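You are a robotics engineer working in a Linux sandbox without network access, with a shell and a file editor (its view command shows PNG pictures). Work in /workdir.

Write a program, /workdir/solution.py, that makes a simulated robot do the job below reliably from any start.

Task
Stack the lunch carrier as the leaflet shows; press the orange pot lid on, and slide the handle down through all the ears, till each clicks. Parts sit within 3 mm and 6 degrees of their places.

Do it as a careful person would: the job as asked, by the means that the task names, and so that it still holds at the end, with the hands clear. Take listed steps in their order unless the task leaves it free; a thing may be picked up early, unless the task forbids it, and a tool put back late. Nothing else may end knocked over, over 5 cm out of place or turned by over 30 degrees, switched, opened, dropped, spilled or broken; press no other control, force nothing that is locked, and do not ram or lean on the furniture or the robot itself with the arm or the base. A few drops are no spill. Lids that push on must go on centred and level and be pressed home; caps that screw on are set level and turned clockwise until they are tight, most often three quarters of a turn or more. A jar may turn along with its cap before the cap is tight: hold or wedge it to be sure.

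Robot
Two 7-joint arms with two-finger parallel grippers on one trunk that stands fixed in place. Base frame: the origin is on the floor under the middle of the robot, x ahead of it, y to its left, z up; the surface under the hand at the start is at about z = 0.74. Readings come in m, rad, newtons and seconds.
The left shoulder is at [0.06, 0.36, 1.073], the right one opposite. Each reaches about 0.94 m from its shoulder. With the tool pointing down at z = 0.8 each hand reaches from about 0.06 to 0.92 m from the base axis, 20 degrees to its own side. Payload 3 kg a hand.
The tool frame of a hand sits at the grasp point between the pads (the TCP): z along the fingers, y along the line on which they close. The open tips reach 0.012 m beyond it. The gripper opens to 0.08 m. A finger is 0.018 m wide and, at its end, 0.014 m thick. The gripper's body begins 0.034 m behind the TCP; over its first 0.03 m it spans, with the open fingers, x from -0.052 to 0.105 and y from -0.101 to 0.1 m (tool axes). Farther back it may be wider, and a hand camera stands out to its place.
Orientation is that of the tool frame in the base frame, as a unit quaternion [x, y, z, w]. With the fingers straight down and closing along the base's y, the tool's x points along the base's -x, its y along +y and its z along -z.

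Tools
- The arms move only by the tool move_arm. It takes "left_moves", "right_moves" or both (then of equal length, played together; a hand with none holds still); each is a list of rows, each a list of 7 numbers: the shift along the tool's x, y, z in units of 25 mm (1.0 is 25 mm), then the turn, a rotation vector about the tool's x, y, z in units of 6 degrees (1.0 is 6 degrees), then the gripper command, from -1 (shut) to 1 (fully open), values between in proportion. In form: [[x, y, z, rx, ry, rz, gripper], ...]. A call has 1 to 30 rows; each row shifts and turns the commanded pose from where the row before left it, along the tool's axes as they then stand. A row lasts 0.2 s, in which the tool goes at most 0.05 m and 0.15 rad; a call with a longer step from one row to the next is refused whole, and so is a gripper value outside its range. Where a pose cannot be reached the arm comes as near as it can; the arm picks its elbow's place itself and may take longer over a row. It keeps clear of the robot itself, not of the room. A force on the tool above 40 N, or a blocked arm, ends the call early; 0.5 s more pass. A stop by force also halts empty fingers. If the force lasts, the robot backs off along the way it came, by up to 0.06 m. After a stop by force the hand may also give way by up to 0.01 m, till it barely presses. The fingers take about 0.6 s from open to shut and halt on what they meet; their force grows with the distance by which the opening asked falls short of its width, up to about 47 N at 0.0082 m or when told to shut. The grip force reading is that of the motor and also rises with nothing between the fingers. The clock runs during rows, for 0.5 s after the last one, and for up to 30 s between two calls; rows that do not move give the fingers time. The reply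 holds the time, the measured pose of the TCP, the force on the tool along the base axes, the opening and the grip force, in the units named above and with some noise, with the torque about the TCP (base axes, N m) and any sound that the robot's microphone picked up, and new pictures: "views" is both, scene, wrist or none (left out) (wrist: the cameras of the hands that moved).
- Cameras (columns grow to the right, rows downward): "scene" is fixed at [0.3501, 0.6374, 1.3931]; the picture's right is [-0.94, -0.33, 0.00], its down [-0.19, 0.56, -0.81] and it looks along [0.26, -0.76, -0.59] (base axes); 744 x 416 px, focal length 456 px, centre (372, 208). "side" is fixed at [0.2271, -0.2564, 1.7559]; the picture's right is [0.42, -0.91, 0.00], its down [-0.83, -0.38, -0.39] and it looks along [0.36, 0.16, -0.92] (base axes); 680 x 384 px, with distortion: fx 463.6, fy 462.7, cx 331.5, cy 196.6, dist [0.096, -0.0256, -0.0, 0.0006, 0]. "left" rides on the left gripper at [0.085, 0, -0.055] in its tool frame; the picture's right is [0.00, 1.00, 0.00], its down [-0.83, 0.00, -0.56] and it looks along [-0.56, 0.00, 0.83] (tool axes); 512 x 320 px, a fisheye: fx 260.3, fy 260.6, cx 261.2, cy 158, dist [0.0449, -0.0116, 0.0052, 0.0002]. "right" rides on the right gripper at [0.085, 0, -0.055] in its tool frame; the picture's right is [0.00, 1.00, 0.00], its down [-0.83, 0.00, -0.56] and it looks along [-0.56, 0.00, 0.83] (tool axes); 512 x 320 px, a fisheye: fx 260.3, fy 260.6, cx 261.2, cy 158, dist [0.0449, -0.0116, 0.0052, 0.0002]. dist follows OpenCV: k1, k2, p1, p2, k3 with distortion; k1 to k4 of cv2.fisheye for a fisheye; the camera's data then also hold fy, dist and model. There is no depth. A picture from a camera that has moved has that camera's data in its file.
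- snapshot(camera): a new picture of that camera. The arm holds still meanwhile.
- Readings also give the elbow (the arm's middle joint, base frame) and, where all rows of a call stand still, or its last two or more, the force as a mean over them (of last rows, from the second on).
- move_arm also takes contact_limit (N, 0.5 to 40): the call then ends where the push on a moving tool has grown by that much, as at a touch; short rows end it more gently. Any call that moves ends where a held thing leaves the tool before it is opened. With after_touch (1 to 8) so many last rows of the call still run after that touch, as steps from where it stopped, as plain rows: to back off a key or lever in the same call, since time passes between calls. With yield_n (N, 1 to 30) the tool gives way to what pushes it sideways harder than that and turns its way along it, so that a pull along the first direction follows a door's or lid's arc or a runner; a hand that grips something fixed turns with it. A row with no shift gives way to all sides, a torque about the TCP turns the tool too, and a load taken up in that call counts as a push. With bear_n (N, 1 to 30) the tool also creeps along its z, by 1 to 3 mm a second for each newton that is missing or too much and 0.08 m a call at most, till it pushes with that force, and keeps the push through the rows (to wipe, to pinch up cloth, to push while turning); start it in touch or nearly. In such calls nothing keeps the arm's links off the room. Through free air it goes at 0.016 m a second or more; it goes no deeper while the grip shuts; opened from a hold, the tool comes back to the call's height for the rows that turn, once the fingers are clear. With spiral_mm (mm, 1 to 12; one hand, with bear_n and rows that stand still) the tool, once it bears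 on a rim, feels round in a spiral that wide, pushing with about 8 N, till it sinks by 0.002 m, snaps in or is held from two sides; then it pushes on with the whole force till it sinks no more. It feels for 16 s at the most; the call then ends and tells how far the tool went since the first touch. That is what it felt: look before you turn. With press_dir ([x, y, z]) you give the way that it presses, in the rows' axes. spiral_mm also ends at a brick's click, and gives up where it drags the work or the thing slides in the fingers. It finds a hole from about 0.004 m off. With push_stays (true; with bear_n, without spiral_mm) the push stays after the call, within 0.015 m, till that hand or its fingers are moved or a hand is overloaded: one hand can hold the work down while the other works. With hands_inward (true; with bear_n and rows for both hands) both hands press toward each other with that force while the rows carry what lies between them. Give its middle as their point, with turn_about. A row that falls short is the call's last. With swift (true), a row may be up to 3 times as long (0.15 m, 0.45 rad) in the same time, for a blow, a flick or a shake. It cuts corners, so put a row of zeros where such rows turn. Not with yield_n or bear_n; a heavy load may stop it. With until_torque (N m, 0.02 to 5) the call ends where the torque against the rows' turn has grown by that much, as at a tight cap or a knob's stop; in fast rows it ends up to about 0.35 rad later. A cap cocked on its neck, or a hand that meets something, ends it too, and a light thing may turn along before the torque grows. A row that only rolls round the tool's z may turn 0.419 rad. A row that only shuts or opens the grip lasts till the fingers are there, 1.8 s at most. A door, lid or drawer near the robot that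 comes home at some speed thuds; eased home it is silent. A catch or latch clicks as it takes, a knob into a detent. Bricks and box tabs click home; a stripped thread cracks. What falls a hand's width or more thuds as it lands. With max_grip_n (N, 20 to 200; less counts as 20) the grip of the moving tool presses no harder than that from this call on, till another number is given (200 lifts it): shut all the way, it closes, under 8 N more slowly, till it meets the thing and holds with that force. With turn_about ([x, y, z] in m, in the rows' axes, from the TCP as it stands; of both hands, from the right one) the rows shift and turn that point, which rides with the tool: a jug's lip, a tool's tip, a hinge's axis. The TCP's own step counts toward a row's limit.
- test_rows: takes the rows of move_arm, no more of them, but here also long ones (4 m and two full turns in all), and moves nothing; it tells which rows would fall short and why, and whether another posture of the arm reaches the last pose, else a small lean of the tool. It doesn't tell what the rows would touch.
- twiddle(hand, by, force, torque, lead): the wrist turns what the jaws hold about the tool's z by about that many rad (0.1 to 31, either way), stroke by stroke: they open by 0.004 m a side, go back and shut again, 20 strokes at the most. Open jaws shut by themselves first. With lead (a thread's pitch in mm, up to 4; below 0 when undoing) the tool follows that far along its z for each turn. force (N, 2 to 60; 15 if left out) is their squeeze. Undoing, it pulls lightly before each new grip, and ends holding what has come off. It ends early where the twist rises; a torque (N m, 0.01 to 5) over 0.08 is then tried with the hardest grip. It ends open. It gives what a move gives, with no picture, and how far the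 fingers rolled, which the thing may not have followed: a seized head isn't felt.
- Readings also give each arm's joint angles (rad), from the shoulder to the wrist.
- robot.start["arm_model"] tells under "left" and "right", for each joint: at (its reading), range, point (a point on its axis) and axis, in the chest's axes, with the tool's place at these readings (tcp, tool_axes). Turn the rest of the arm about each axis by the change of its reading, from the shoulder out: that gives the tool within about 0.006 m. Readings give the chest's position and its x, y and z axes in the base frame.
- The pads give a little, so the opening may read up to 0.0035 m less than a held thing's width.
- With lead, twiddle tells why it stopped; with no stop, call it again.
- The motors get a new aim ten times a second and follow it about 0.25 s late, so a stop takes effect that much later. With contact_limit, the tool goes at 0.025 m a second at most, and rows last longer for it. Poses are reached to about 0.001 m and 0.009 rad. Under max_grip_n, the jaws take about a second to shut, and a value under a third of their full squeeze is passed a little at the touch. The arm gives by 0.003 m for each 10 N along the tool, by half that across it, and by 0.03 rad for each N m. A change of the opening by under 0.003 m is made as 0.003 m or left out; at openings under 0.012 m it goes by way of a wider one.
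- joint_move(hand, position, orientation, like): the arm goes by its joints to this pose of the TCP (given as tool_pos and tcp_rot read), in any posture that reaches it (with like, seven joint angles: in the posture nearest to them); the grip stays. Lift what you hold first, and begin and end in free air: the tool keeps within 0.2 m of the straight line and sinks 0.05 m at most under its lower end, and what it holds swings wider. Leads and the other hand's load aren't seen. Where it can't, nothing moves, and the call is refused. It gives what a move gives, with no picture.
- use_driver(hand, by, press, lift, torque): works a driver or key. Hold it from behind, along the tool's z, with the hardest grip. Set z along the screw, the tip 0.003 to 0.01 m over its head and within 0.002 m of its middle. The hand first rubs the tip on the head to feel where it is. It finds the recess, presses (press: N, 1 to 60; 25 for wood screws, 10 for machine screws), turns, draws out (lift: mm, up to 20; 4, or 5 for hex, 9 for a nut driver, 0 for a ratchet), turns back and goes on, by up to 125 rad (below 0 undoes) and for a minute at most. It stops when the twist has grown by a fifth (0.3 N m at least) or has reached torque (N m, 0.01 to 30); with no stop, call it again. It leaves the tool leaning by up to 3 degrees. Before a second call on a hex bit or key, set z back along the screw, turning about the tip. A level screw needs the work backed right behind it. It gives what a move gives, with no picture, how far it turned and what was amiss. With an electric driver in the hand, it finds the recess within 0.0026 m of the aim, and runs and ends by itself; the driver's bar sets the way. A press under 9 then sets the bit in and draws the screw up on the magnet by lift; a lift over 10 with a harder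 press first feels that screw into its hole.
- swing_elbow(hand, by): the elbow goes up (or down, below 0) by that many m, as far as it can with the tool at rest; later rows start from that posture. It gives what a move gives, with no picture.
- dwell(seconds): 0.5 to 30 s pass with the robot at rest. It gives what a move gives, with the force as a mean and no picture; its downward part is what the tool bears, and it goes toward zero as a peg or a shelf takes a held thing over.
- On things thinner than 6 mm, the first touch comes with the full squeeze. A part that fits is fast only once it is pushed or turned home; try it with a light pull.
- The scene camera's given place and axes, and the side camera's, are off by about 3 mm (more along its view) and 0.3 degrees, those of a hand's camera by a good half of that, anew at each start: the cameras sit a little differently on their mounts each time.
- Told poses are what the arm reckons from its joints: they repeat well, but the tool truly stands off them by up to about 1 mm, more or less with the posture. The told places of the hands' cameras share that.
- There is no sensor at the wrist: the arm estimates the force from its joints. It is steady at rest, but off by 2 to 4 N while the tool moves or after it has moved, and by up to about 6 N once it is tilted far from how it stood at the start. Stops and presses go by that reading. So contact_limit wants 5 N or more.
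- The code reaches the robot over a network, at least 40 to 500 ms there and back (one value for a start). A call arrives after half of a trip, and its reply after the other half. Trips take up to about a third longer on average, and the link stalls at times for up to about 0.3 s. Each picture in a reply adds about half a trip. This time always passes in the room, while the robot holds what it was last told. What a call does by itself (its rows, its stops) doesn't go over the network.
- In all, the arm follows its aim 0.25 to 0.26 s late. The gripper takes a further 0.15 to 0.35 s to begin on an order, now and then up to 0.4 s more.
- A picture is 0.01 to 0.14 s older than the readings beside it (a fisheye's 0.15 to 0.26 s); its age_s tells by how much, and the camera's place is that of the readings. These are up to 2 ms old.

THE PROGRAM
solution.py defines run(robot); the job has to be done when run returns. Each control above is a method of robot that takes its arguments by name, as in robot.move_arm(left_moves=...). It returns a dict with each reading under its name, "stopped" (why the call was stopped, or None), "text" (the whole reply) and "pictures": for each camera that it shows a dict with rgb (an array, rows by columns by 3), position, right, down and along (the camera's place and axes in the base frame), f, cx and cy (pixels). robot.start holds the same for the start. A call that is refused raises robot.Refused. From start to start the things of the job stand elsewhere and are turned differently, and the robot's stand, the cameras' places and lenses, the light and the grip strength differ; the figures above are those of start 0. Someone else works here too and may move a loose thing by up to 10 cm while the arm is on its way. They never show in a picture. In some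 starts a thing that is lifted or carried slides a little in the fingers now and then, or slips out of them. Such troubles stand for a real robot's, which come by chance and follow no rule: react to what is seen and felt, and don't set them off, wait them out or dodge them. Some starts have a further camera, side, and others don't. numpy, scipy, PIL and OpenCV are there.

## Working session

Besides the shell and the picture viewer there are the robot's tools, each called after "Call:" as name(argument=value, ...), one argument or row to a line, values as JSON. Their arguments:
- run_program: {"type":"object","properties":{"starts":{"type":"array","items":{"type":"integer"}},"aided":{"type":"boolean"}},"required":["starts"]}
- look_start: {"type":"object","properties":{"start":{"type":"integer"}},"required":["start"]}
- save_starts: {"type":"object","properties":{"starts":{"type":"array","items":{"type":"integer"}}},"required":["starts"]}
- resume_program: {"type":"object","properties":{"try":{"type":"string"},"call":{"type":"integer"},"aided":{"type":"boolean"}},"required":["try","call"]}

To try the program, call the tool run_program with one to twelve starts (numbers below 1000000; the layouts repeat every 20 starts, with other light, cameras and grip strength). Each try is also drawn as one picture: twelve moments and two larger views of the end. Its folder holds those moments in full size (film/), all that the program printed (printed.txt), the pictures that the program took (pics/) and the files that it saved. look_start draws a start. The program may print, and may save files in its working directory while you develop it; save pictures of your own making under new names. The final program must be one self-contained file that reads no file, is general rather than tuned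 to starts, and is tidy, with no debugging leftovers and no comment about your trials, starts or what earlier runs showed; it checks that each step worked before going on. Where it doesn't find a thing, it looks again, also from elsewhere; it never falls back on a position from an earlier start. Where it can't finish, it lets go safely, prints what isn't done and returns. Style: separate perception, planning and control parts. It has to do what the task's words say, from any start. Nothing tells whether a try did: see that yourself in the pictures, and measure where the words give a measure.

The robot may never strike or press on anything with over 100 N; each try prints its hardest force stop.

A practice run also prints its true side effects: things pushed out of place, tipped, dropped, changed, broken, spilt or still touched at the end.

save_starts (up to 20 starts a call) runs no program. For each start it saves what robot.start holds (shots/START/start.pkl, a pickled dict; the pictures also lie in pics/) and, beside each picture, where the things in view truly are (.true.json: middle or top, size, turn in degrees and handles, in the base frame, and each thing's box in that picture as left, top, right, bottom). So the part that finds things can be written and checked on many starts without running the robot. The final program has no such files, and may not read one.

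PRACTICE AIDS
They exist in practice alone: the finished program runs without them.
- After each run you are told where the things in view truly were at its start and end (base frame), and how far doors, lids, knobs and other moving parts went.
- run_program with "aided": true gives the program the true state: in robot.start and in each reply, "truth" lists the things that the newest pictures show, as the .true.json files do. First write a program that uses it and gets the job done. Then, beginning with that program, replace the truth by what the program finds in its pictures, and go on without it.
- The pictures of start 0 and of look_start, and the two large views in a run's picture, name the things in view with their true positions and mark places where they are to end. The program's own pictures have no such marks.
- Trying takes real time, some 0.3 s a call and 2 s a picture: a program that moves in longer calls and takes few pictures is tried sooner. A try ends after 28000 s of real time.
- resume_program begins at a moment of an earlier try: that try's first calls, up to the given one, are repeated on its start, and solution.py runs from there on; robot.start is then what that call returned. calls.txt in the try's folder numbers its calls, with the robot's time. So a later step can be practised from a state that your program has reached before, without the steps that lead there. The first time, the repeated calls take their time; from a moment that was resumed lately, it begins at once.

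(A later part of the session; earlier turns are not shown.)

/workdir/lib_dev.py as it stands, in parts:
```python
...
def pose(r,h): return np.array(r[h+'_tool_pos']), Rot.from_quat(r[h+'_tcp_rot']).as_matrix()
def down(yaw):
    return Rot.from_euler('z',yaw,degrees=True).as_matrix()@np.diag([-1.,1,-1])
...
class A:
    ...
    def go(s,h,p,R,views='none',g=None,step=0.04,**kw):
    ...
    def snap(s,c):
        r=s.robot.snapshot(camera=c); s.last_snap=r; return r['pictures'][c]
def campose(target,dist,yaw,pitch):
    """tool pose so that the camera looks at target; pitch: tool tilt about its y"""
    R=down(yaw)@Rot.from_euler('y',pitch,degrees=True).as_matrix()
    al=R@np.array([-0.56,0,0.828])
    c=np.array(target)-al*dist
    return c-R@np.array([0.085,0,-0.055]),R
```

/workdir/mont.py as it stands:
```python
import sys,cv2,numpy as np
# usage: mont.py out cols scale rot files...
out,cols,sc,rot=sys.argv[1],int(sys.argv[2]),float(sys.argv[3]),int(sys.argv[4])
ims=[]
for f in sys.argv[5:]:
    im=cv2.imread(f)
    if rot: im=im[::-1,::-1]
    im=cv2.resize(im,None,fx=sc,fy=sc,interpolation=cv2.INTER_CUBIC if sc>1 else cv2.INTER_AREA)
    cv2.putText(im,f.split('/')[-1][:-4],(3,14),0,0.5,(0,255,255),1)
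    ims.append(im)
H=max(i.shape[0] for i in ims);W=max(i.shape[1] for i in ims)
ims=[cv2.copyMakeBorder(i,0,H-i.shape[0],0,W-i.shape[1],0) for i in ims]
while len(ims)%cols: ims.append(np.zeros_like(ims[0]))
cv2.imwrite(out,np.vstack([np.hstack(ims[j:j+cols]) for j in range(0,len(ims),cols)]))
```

View /workdir/tmp/a.png

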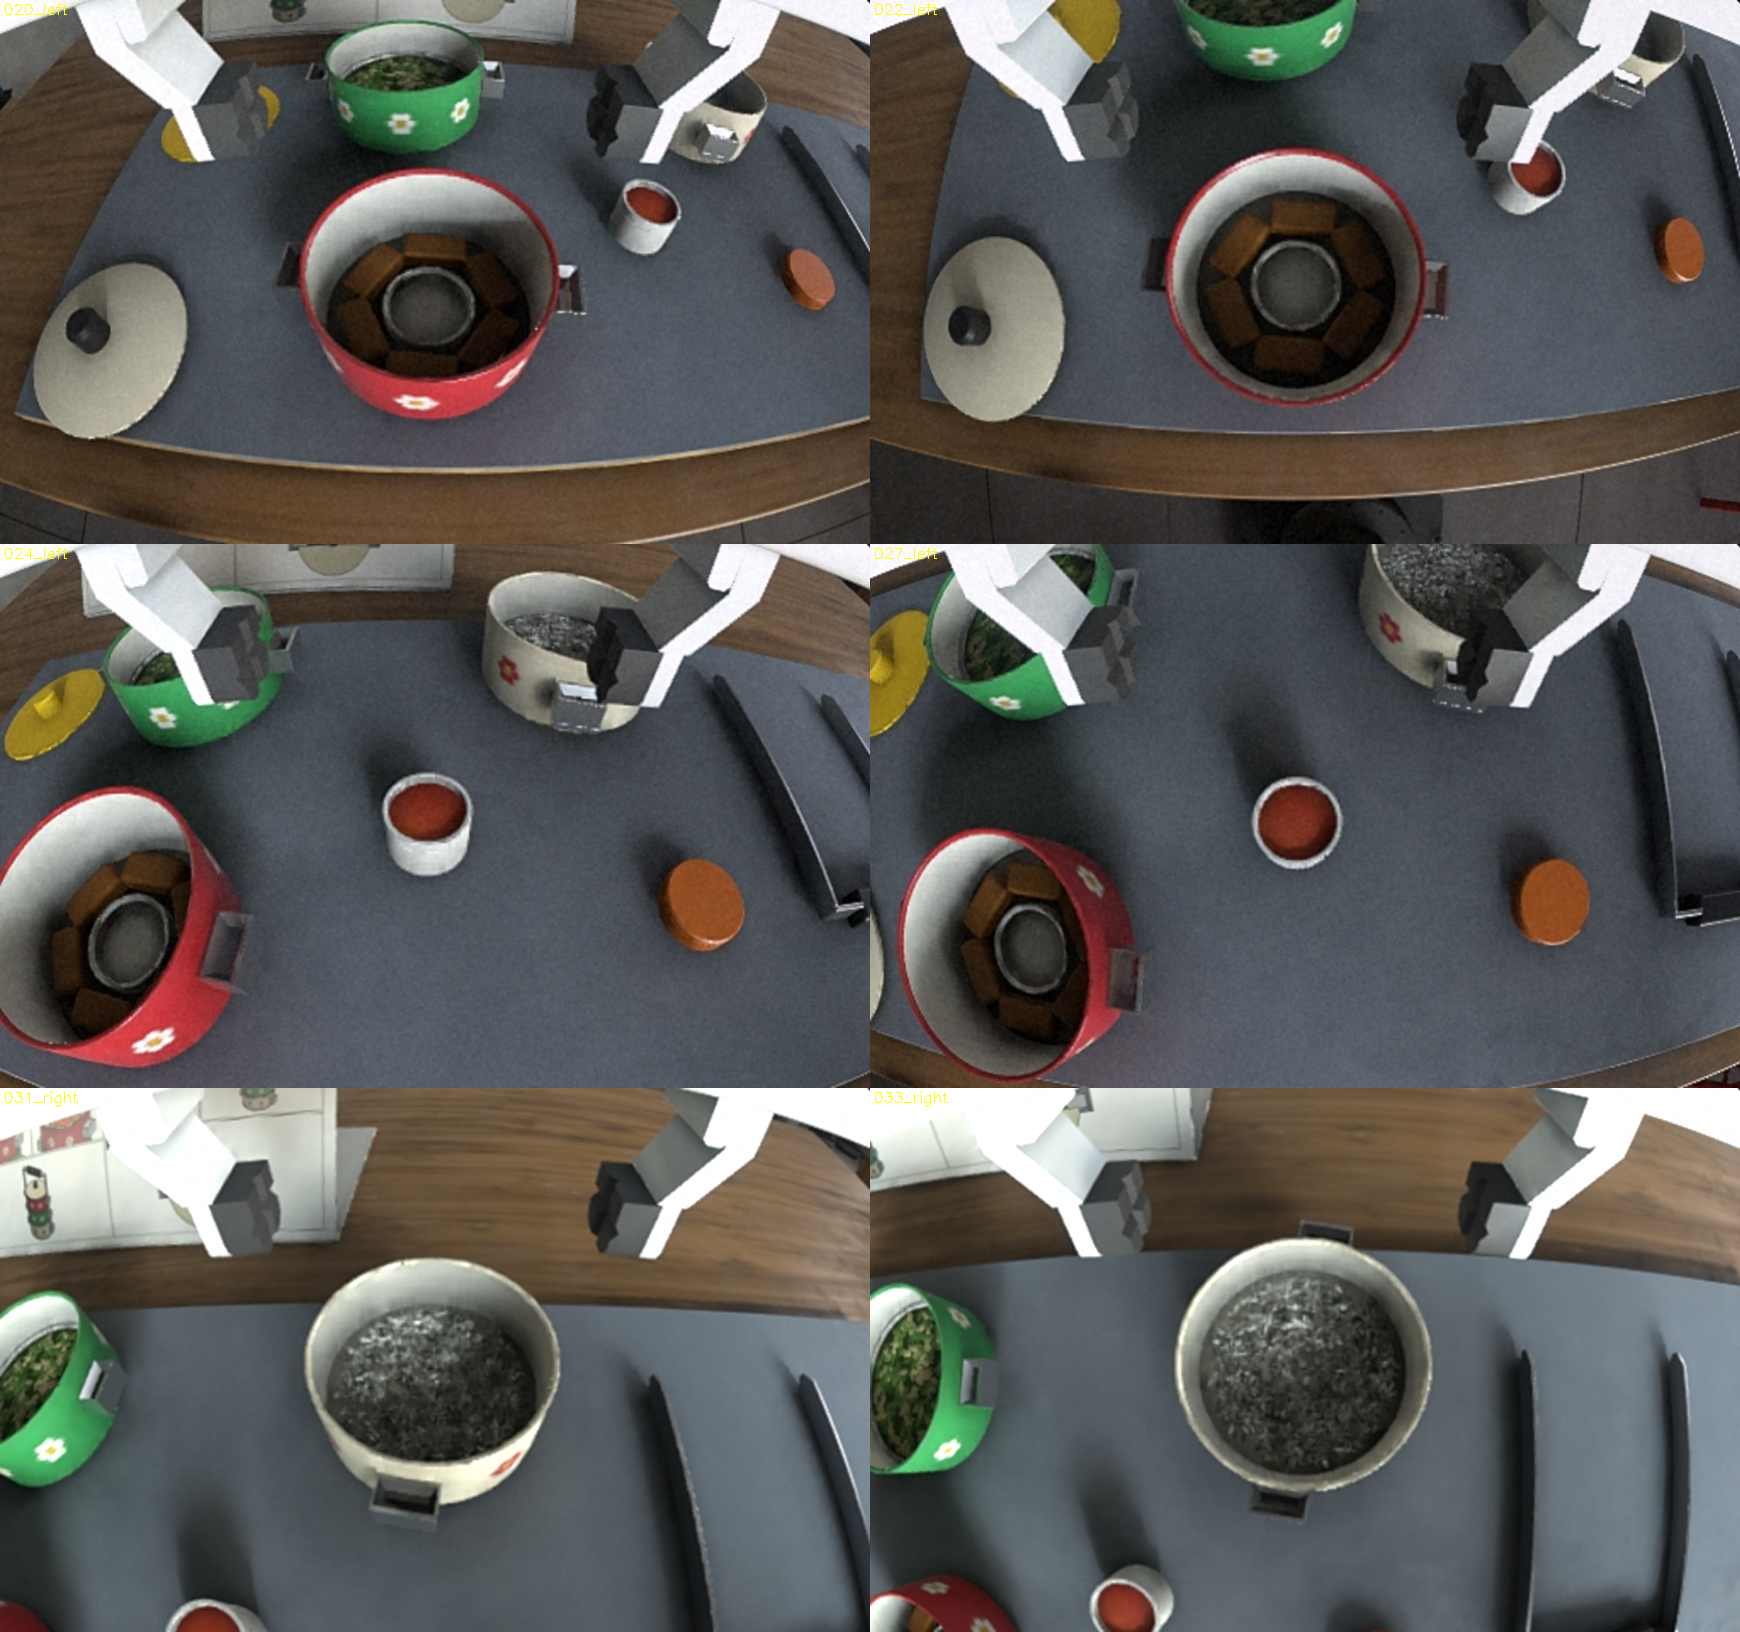

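View /workdir/tmp/b.png

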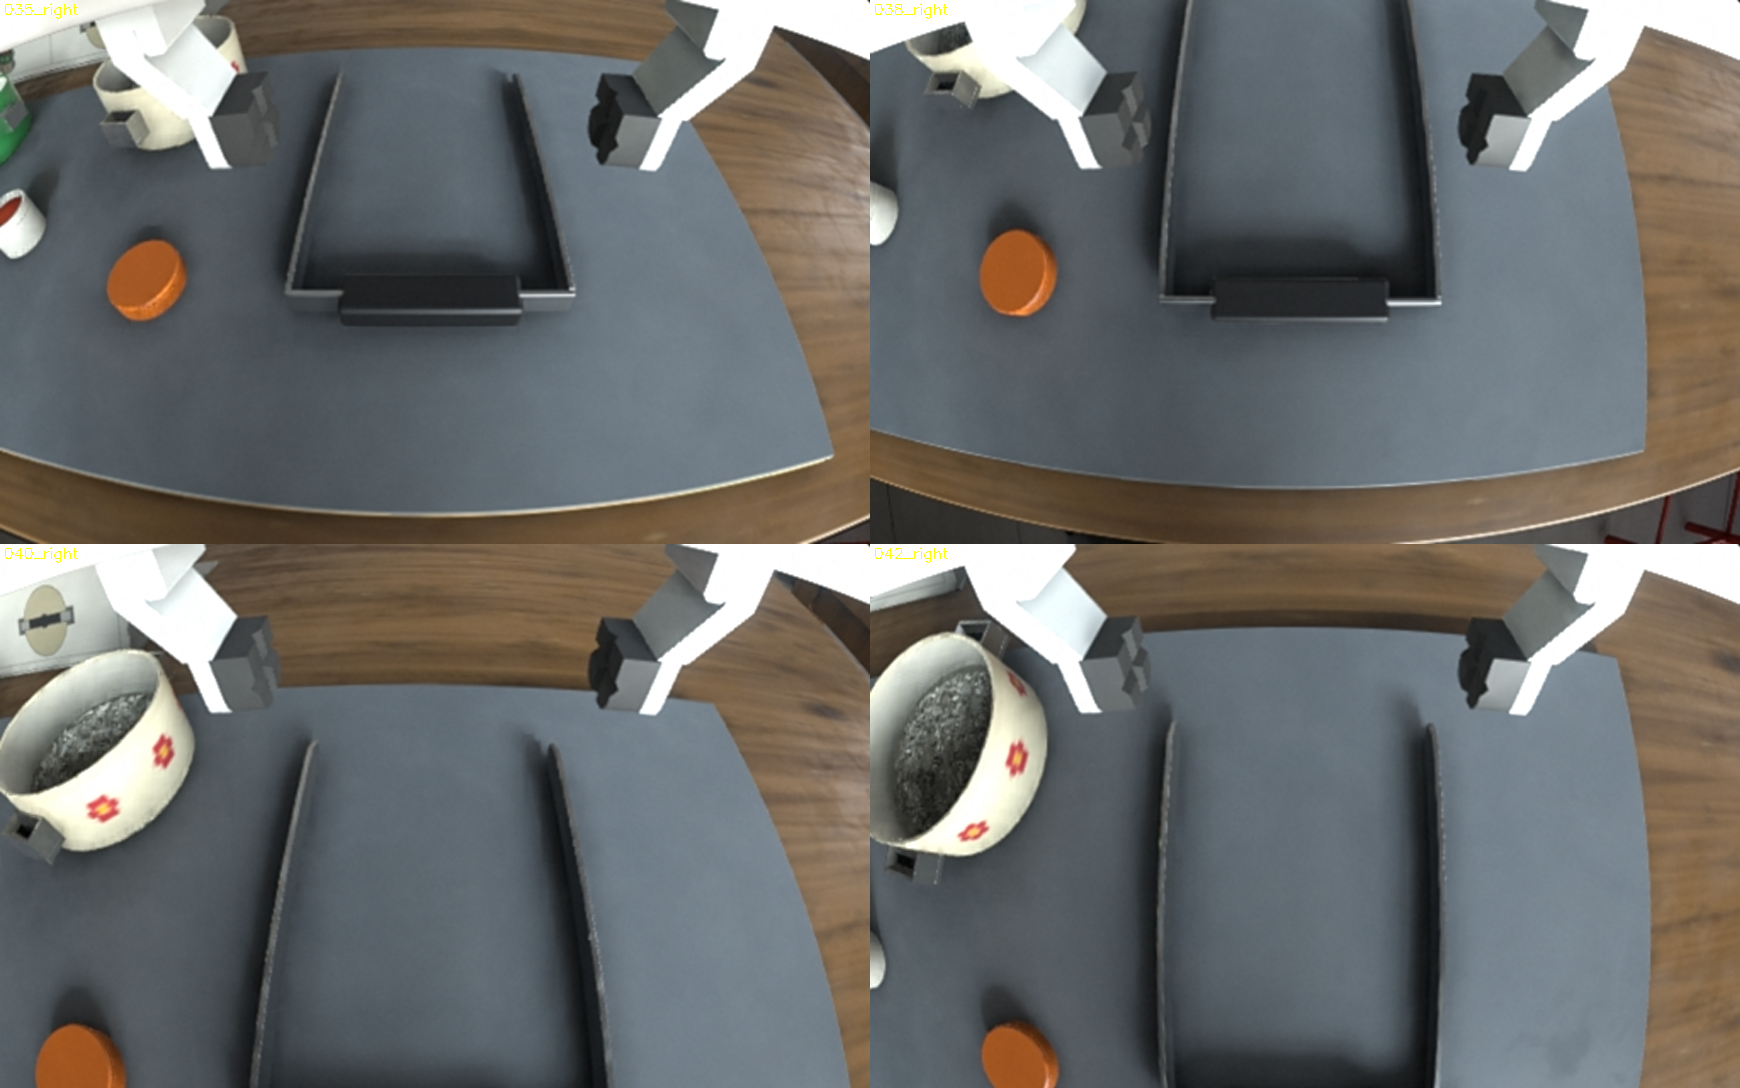

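View /workdir/runs/003_start1/film.png

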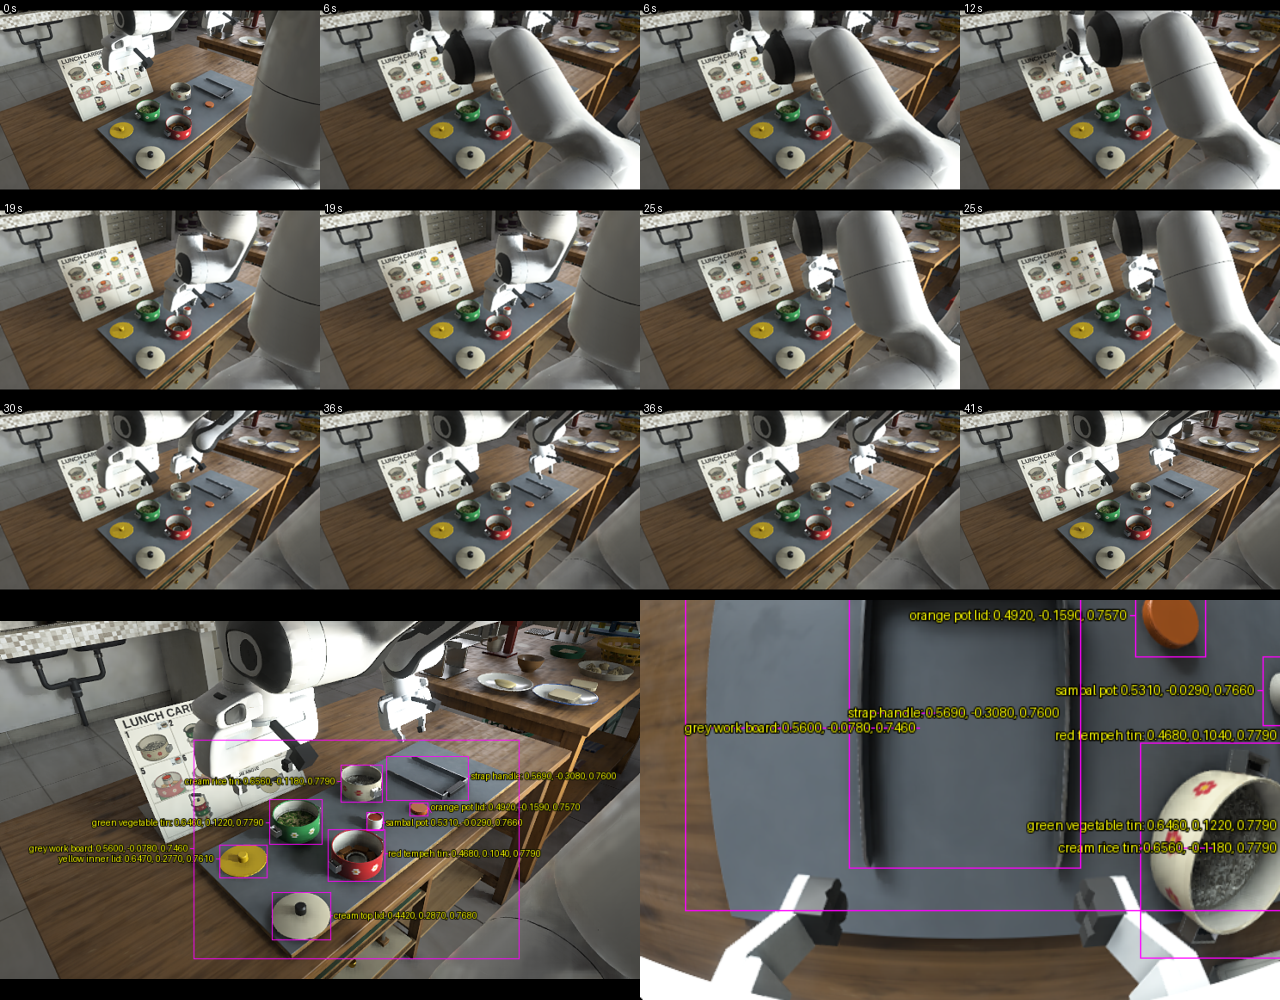

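```bash
cd /workdir; cat > camlib.py <<'E'
import numpy as np, cv2, json
class Cam:
    def __init__(s,d,rgb=None):
        s.rgb=d['rgb'] if rgb is None else rgb
        s.p=np.array(d['position'],float); R=np.array([d['right'],d['down'],d['along']],float).T
        u,_,vt=np.linalg.svd(R); s.R=u@vt
        s.f=np.array([d['f'],d.get('fy',d['f'])]); s.c=np.array([d['cx'],d['cy']]); s.k=np.array(d.get('dist',[0]*5),float); s.model=d.get('model','pinhole')
    def proj(s,P):
        Q=(np.asarray(P,float)-s.p)@s.R
        if s.model=='fisheye':
            r=np.hypot(Q[...,0],Q[...,1])+1e-12; t=np.arctan2(r,Q[...,2]); t2=t*t; k=s.k
            td=t*(1+t2*(k[0]+t2*(k[1]+t2*(k[2]+t2*k[3]))))
            xy=Q[...,:2]*(td/r)[...,None]
        else:
            x=Q[...,0]/Q[...,2];y=Q[...,1]/Q[...,2];r2=x*x+y*y;k=s.k
            g=1+r2*(k[0]+r2*(k[1]+r2*k[4]))
            xy=np.stack([x*g+2*k[2]*x*y+k[3]*(r2+2*x*x),y*g+k[2]*(r2+2*y*y)+2*k[3]*x*y],-1)
        return xy*s.f+s.c
    def ray(s,uv):
        xy=(np.asarray(uv,float)-s.c)/s.f; td=np.hypot(xy[...,0],xy[...,1])+1e-12; t=td.copy();k=s.k
        for _ in range(8):
            t2=t*t; t=td/(1+t2*(k[0]+t2*(k[1]+t2*(k[2]+t2*k[3]))))
        return np.concatenate([xy/td[...,None]*np.sin(t)[...,None],np.cos(t)[...,None]],-1)@s.R.T
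def load(path):
    return Cam(json.load(open(path[:-4]+'.json')),cv2.imread(path)[:,:,::-1].copy())
def plane(cam,o,ex,ey,nx,ny,res):
    i,j=np.meshgrid(np.arange(nx)-(nx-1)/2,np.arange(ny)-(ny-1)/2)
    P=np.array(o)+res*(i[...,None]*np.array(ex)+j[...,None]*np.array(ey))
    uv=cam.proj(P).astype(np.float32)
    return cv2.remap(cam.rgb,uv[...,0],uv[...,1],cv2.INTER_CUBIC)
def truth(i):
    t={}
    for c in ['scene','side','left','right']:
        try:
            for th in json.load(open(f'/workdir/shots/{i}/pics/000_{c}.true.json'))['things']: t[th['name']]=th
        except FileNotFoundError: pass
    return t
E
cat > t1.py <<'E'
from camlib import *
import pickle
ims=[]
for i in range(20):
    s=pickle.load(open(f'shots/{i}/start.pkl','rb')); t=truth(i)
    b=np.array(t['grey work board']['centre'])
    L=t.get('lunch carrier leaflet'); 
    c=np.array(L['centre']) if L else np.array([b[0]+0.33,b[1]+0.26,0.873]); yaw=np.radians(L['yaw'] if L else -90)
    if L: print(i,np.round(c-b,3),L['yaw'])
    ex=np.array([np.cos(yaw),np.sin(yaw),0]); back=np.array([-np.sin(yaw),np.cos(yaw),0]); ey=-(back*0.55+np.array([0,0,0.835]))
    row=[plane(Cam(s['pictures'][k]),c,ex,ey,200,160,0.0023) for k in ('scene','side')]
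    ims.append(np.hstack(row))
cv2.imwrite('tmp/a.png',np.vstack([np.hstack(ims[j:j+4]) for j in range(0,20,4)])[:,:,::-1])
E
python3 t1.py
```

```text
1 [0.351 0.232 0.127] -94.0
4 [0.329 0.25  0.127] -82.0
5 [0.302 0.271 0.127] -88.0
6 [0.358 0.236 0.127] -99.0
7 [0.369 0.23  0.127] -94.0
8 [0.351 0.219 0.127] -97.0
9 [0.331 0.248 0.127] -96.0
10 [0.318 0.247 0.127] -94.0
11 [0.363 0.256 0.127] -89.0
13 [0.291 0.301 0.127] -91.0
14 [0.328 0.251 0.127] -84.0
16 [0.307 0.287 0.127] -88.0
17 [0.299 0.291 0.127] -92.0
19 [0.297 0.246 0.127] -93.0
```

View /workdir/tmp/a.png

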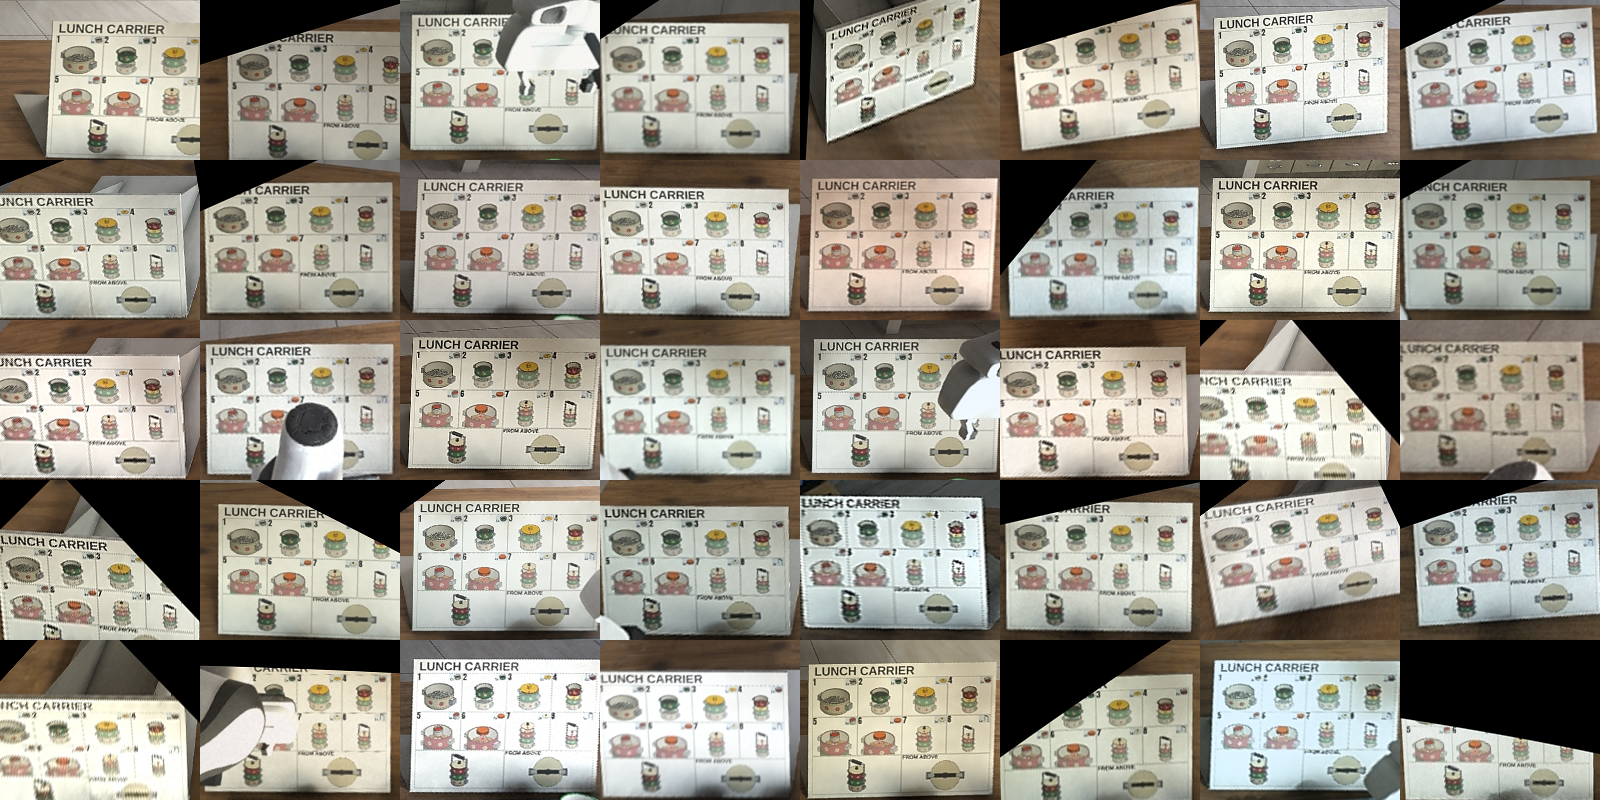

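```bash
cd /workdir
cat >> lib_dev.py <<'E'
def tr(r,name):
    for t in r['truth']:
        if name in t['name']: return t
E
cat lib_dev.py > solution.py; cat >> solution.py <<'E'
def run(robot):
    a=A(robot)
    print(type(robot.start['truth']), robot.start['truth'][0])
    def look(h,t,d,yaw,pitch):
        p,R=campose(t,d,yaw,pitch); print('look',t,np.round(p,3))
        a.go(h,p,R); a.snap(h)
    # right: ear of cream tin (near side), from above and oblique
    ear=np.array([0.656-0.0625*np.cos(np.radians(10)),-0.118+0.0625*np.sin(np.radians(10)),0.79])
    look('right',ear,0.15,-10,34)
    look('right',ear+[0,0,0.02],0.125,-10,-10)
    look('right',ear+[0,0,0.02],0.125,80,-10)
    look('right',[0.656,-0.118,0.80],0.15,0,34)
    a.go('right',[0.65,-0.3,0.95],down(0))
    look('right',[0.65,-0.247,0.76],0.13,90,-10)
    look('right',[0.65,-0.308,0.76],0.13,0,34)
    look('right',[0.48,-0.308,0.76],0.13,0,34)
    look('right',[0.48,-0.308,0.76],0.13,0,-10)
    look('right',[0.492,-0.159,0.76],0.13,0,-10)
    a.go('right',[0.55,-0.3,1.0],down(0))
    look('left',[0.646,0.122,0.80],0.15,0,34)
    look('left',[0.646,0.122,0.80],0.15,0,0)
    look('left',[0.647,0.277,0.765],0.14,0,-10)
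    look('left',[0.442,0.287,0.775],0.14,0,-10)
    look('left',[0.468,0.104,0.80],0.15,0,34)
    # pinch the red tin's wall at its +x side: closing axis along x
    R=down(-90-5)
    g=np.array([0.468+0.054*np.cos(np.radians(5)),0.104-0.054*np.sin(np.radians(5)),0.800])
    a.go('left',g+[0,0,0.08],R,g=-0.4); a.snap('left')
    a.go('left',g,R,step=0.02); a.snap('left')
    a.r=robot.move_arm(left_moves=[[0,0,0,0,0,0,-1]]); a.g['left']=-1; print(a.r['text'][:300]); a.snap('left'); print(tr(a.last_snap,'red'))
    a.go('left',g+[0,0,0.2],R,step=0.02); a.snap('left'); print(tr(a.last_snap,'red'))
    a.r=robot.dwell(seconds=2); print(a.r['left_ft_force'],a.r['left_ft_torque']); a.snap('left'); print(tr(a.last_snap,'red'))
    look('right',[0.468,0.104,0.97],0.22,90,-56)
    look('right',[0.468,0.104,0.96],0.22,90,-80)
    a.go('left',g+[0,0,0.005],R,step=0.02)
    a.go('left',g+[0,0,-0.005],R,contact_limit=6); print(a.r['text'][:400])
    a.r=robot.move_arm(left_moves=[[0,0,0,0,0,0,-0.4]]); a.g['left']=-0.4
    a.go('left',g+[0,0,0.2],R)
    p,_=pose(a.r,'left')
    look('right',p,0.16,90,-56)
    a.go('left',p,down(-30),g=1)
    look('right',p,0.16,90,-56)
    a.go('left',p,down(0),g=0)
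    look('right',p+[0,0,0.03],0.30,90,-56)
E
```

```text
(no output)
```

Call:
run_program(
  starts=[1],
  aided=true,
)

```text
start 1: the program ran to its end; ended at 81 s after 56 calls; force stops 2, the hardest at 50 N; side effects: none; picture: runs/004_start1/film.png
truly, at the start (base frame, m): cream rice tin middle [0.656, -0.118, 0.779], turned -10.0 degrees; green vegetable tin middle [0.646, 0.122, 0.779], turned -90.0 degrees; yellow inner lid middle [0.647, 0.277, 0.761], turned -90.0 degrees; red tempeh tin middle [0.468, 0.104, 0.779], turned -95.0 degrees; sambal pot middle [0.531, -0.029, 0.766], turned 118.0 degrees; cream top lid middle [0.442, 0.287, 0.768], turned 143.0 degrees; orange pot lid middle [0.492, -0.159, 0.757], turned 143.0 degrees; strap handle middle [0.569, -0.308, 0.76], turned -90.0 degrees; lunch carrier leaflet middle [0.911, 0.154, 0.873], turned -94.0 degrees; grey work board middle [0.56, -0.078, 0.746], turned -90.0 degrees
truly, at the end (base frame, m): cream rice tin middle [0.651, -0.03, 0.779], turned -6.0 degrees; green vegetable tin middle [0.646, 0.122, 0.779], turned -90.0 degrees; yellow inner lid middle [0.647, 0.277, 0.761], turned -90.0 degrees; red tempeh tin middle [0.469, 0.103, 0.779], turned -95.0 degrees; sambal pot middle [0.531, -0.029, 0.766], turned 118.0 degrees; cream top lid middle [0.442, 0.287, 0.768], turned 143.0 degrees; orange pot lid middle [0.492, -0.159, 0.757], turned 143.0 degrees; strap handle middle [0.569, -0.308, 0.76], turned -90.0 degrees; grey work board middle [0.56, -0.078, 0.746], turned -90.0 degrees; lunch carrier leaflet middle [0.911, 0.154, 0.873], turned -94.0 degrees
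.806]}
left err [ 0.9  0.5 -0.2] [-0.15  0.17 -0.19] None t 54.0 F [-0.3, 0.0, -2.9] op 0.003 28.7
{'name': 'red tempeh tin', 'centre': [0.47, 0.104, 0.98], 'size': [0.141, 0.11, 0.054], 'yaw': -96.0, 'tilt': 1, 'foot_top_z': [0.952, 1.008]}
[-0.7, -0.2, -2.5] [-0.11, -0.25, -0.08]
{'name': 'red tempeh tin', 'centre': [0.47, 0.104, 0.98], 'size': [0.141, 0.11, 0.054], 'yaw': -96.0, 'tilt': 1, 'foot_top_z': [0.952, 1.008]}
look [0.468, 0.104, 0.97] [ 0.468 -0.023  1.009]
right err [ 0.9 -1.1 -0.2] [-0.19 -0.14 -0.08] None t 61.7 F [-0.1, 0.8, 2.1] op 0.08 0.1
look [0.468, 0.104, 0.96] [ 0.468 -0.028  0.944]
right err [0.1 0.5 1. ] [ 0.19 -0.06 -0.05] None t 63.5 F [-0.3, -0.4, 2.2] op 0.08 0.0
left err [-0.6  1.1 -0.7] [ 0.18  0.32 -0.11] None t 66.5 F [1.6, -2.5, -1.9] op 0.003 29.2
left err [ 0.3 -1.   4.8] [ 0.16 -0.01  0.22] stopped in row 1 (left hand): the force on the tool changed by as much as was asked; the commanded pose now lies on the row's line, as far along as the tool got t 67.9 F [1.3, -2.3, -1.8] op 0.003 28.7
time: 67.9
left_tool_pos: [0.5221, 0.0983, 0.7998]
left_tcp_rot: [0.736, 0.677, 0.001, -0.001]
left_ft_force: [1.3, -2.3, -1.8]
left_ft_torque: [0.15, -0.06, -0.06]
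left_opening: 0.003
left_grasp_force: 28.7
left_joint angles: [0.227, 0.463, 0.26, 2.267, -0.276, 0.442, -0.944]
left_elbow: [0.262, 0.2921, 1.32]
right_tool_pos: [0.4677, -0.0276, 0.9446]
right_tcp_rot: [-0.54, 0.541, 0.455, 0.456]
ri
left err [-0.4  0.7  0. ] [-0.01 -0.16  0.06] None t 71.1 F [0.5, -2.0, 1.7] op 0.024 0.0
look [0.5214 0.1    1.    ] [0.521 0.033 1.04 ]
right err [0.1 1.  0.5] [-0.08 -0.19  0.18] None t 72.8 F [0.5, -0.7, 1.5] op 0.08 0.1
left err [-7.7  3.  -1.4] [-1.19 -1.34 -4.91] None t 75.6 F [-30.7, 18.5, 4.1] op 0.0798 0.0
look [0.5214 0.1    1.    ] [0.521 0.033 1.04 ]
right err [ 15.8 -15.2   0.2] [-0.62 -1.14 -0.79] stopped in row 1 (left hand): the force on the tool passed its limit at 49 N (the readings are from after the stop) (hand on the other arm); the commanded pose is now the measured one t 76.6 F [1.8, -2.5, 1.8] op 0.0796 0.0
left err [-12.3  -1.2  -1.7] [ -1.15  -2.65 -19.69] stopped in row 5 (left hand): the force on the tool passed its limit at 50 N (the readings are from after the stop) (hand on the other arm); the commanded pose is now the measured one t 78.4 F [-2.5, -1.6, 1.2] op 0.0398 0.1
look [0.5214 0.1    1.03  ] [ 0.521 -0.107  1.069]
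right err [-0.3  1.4  0.9] [-0.19 -0.14 -0.08] None t 80.7 F [0.4, 0.3, 2.3] op 0.08 0.0
```

```bash
cd /workdir; P=runs/004_start1/pics; ls $P | grep png | tr '\n' ' '; head -45 runs/004_start1/printed.txt | cut -c1-200; python3 mont.py tmp/a.png 3 1.2 1 $(ls $P/*right.png | sed -n 2,10p)
```

```text
000_left.png 000_right.png 000_scene.png 000_side.png 002_right.png 004_right.png 007_right.png 009_right.png 013_right.png 016_right.png 018_right.png 020_right.png 023_right.png 027_left.png 029_left.png 031_left.png 034_left.png 036_left.png 039_left.png 041_left.png 043_left.png 046_left.png 048_left.png 051_right.png 053_right.png 060_right.png 064_right.png 068_right.png <class 'list'> {'name': 'cream rice tin', 'centre': [0.656, -0.118, 0.779], 'size': [0.141, 0.11, 0.054], 'yaw': -10.0, 'tilt': 0, 'foot_top_z': [0.752, 0.806]}
look [ 0.59444952 -0.10714699  0.79      ] [ 0.633 -0.114  0.847]
right err [0.5 0.6 0.7] [-0.16  0.23 -0.02] None t 2.3 F [-1.5, -1.3, 1.0] op 0.08 0.0
look [ 0.59444952 -0.10714699  0.81      ] [ 0.601 -0.108  0.86 ]
right err [-0.2 -0.4 -0.5] [ 0.16 -0.38 -0.12] None t 4.5 F [-0.5, 0.1, -0.3] op 0.08 0.1
look [ 0.59444952 -0.10714699  0.81      ] [ 0.596 -0.101  0.86 ]
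right err [-0.3 -0.3 -0.2] [ 0.07 -0.28  0.04] None t 8.2 F [0.2, -0.9, -0.1] op 0.08 0.1
look [0.656, -0.118, 0.8] [ 0.696 -0.118  0.857]
right err [-0.   0.8  0.2] [-0.14  0.19 -0.08] None t 11.9 F [-0.6, -0.2, 0.0] op 0.08 0.1
right err [ 2.4  0.7 -1.3] [0.23 0.46 0.46] None t 15.1 F [-1.4, 0.1, 0.2] op 0.08 0.0
look [0.65, -0.247, 0.76] [ 0.65  -0.244  0.814]
right err [ 0.1 -1.6  0.3] [-0.02 -0.54 -0.29] None t 19.2 F [-0.6, -1.0, 0.4] op 0.08 0.1
look [0.65, -0.308, 0.76] [ 0.69  -0.308  0.797]
right err [-0.1  0.2  1.1] [-0.19 -0.03  0.18] None t 23.1 F [-0.2, -0.5, 0.9] op 0.08 0.0
look [0.48, -0.308, 0.76] [ 0.52  -0.308  0.797]
right err [-1.1  0.9 -0.3] [-0.07  0.08 -0.22] None t 25.2 F [-0.8, -0.3, 0.9] op 0.08 0.0
look [0.48, -0.308, 0.76] [ 0.483 -0.308  0.814]
right err [ 0.1 -0.3  0.4] [-0.12 -0.1   0.1 ] None t 27.5 F [0.2, 0.1, 0.5] op 0.08 0.0
look [0.492, -0.159, 0.76] [ 0.495 -0.159  0.814]
right err [-0.2 -0.2  0.1] [0.34 0.36 0.03] None t 29.4 F [-0.3, -0.4, -0.5] op 0.08 0.0
right err [0.3 1.4 0.7] [-0.11  0.    0.23] None t 32.4 F [-0.8, -1.1, 1.0] op 0.08 0.0
look [0.646, 0.122, 0.8] [0.686 0.122 0.857]
left err [-0.2  0.1 -0.3] [-0.11  0.19  0.03] None t 34.7 F [2.1, -1.5, 0.3] op 0.08 0.1
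look [0.646, 0.122, 0.8] [0.647 0.122 0.869]
left err [0.  0.3 0.2] [ 0.11 -0.34 -0.23] None t 36.7 F [0.0, -1.3, 0.3] op 0.08 0.0
look [0.647, 0.277, 0.765] [0.643 0.277 0.826]
left err [-0.2 -0.1 -0.2] [ 0.02  0.13 -0.23] None t 38.7 F [1.2, 0.4, -1.3] op 0.08 0.0
look [0.442, 0.287, 0.775] [0.438 0.287 0.836]
left err [-0.1 -1.5  0.2] [-0.39  0.02  0.54] None t 41.0 F [1.2, -0.5, -0.1] op 0.08 0.2
look [0.468, 0.104, 0.8] [0.508 0.104 0.857]
left err [-0.6 -0.4 -1.3] [ 0.33  0.19 -0.1 ] None t 43.3 F [0.8, -0.3, 3.0] op 0.08 0.0
left err [1.  0.2 0.9] [-0.18 -0.48 -0.27] None t 47.2 F [-0.3, 1.0, -1.6] op 0.024 0.1
left err [-1.4  0.1 -0.4] [ 0.16 -0.01  0.22] None t 49.2 F [0.5, 1.4, 0.3] op 0.024 0.0
time: 50.8
left_tool_pos: [0.5203, 0.0994, 0.7991]
left_tcp_rot: [0.735, 0.678, 0.0, -0.003]
left_ft_force: [0.2, 1.5, 0.3]
left_mean force: [-0.01, 1.06, 0.54]
left_ft_torque: [-0.06, -0.13, -0.05]
left_opening: 0.003
left_grasp_force: 28.8
left_joint angles: [0.23, 0.459, 0.257, 2.271, -0.271, 0.4
{'name': 'red tempeh tin', 'centre': [0.467, 0.104, 0.779], 'size': [0.141, 0.11, 0.054], 'yaw': -95.0, 'tilt': 0, 'foot_top_z': [0.752, 0.806]}
left err [ 0.9  0.5 -0.2] [-0.15  0.17 -0.19] None t 54.0 F [-0.3, 0.0, -2.9] op 0.003 28.7
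{'name': 'red tempeh tin', 'centre': [0.47, 0.104, 0.98], 'size': [0.141, 0.11, 0.054], 'yaw': -96.0, 'tilt': 1, 'foot_top_z': [0.952, 1.008]}
```

View /workdir/tmp/a.png

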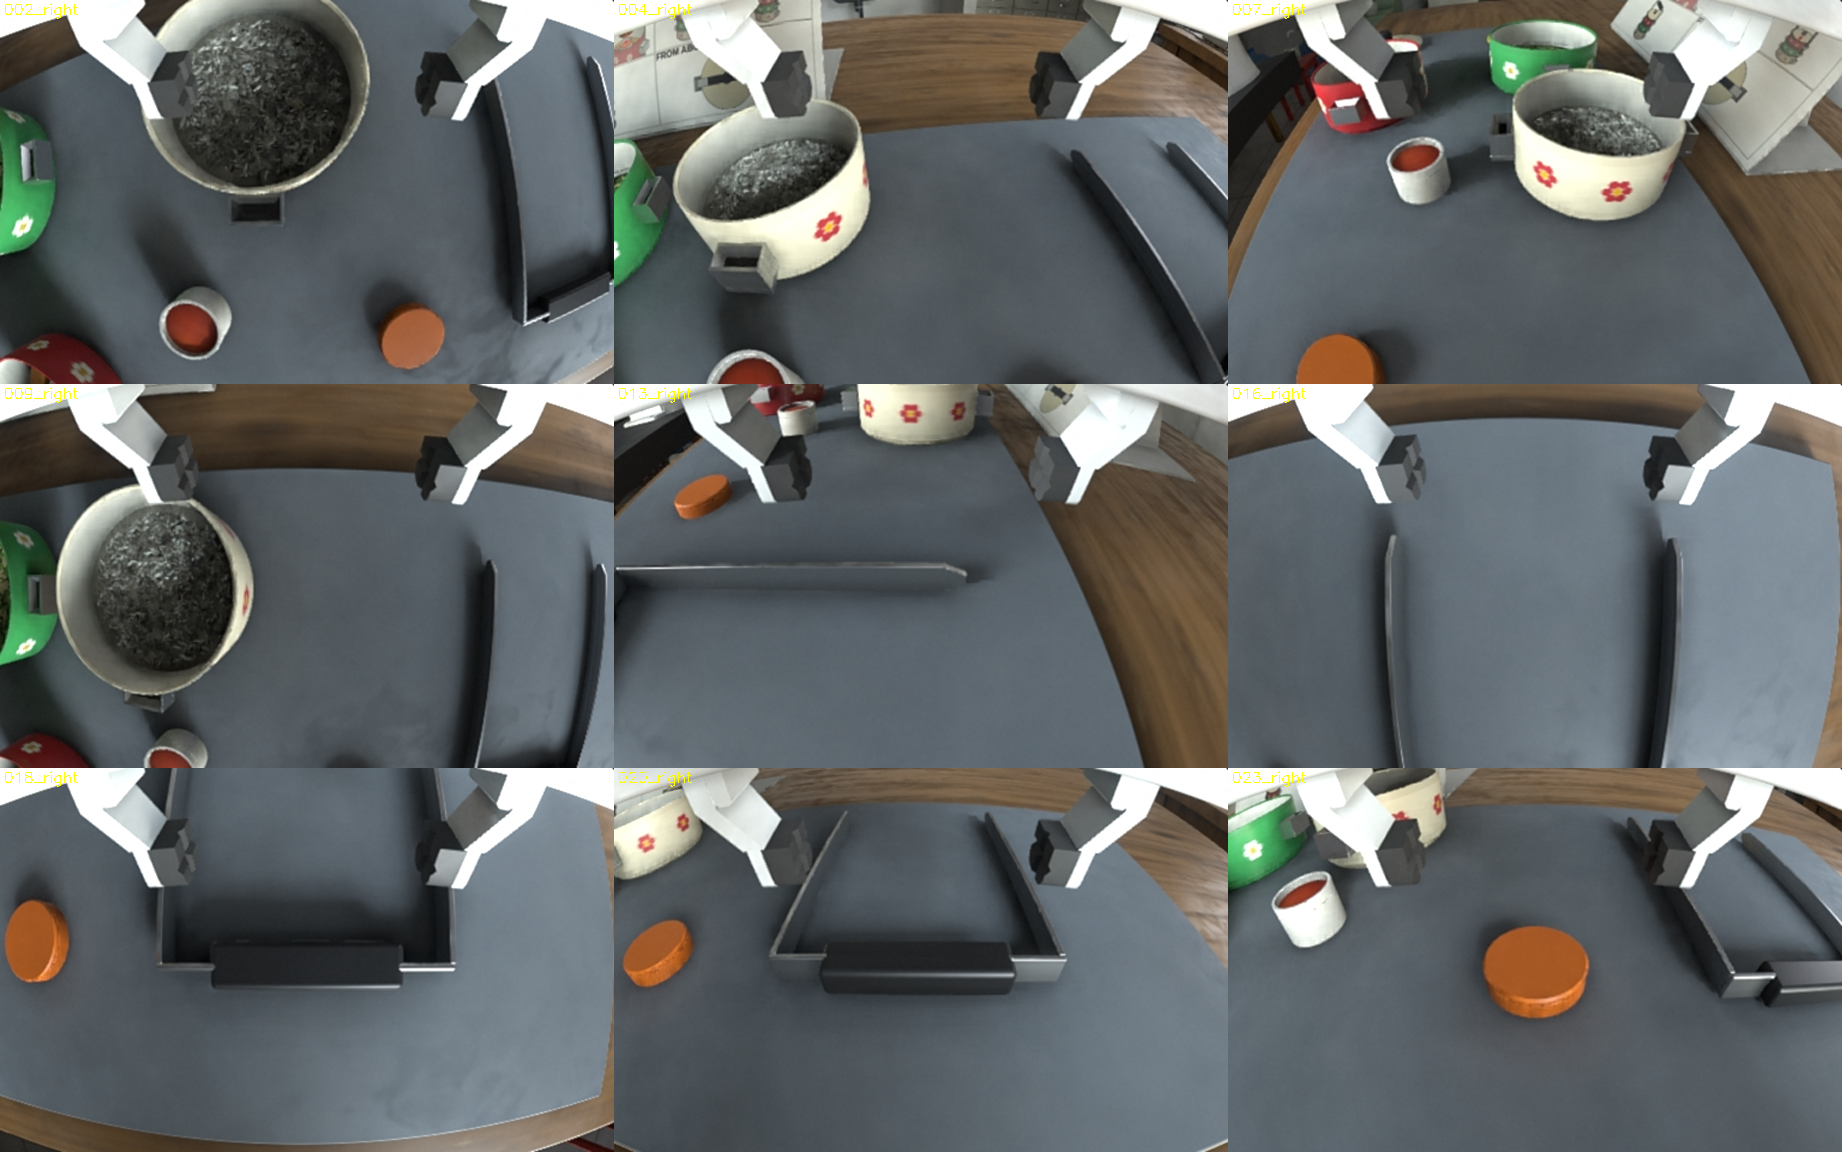

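```bash
cd /workdir; P=runs/004_start1/pics; python3 mont.py tmp/a.png 3 1.2 1 $P/0{27,29,31,34,36,39,41,46}_left.png $P/0{51,53,60,68}_right.png
```

```text
(no output)
```

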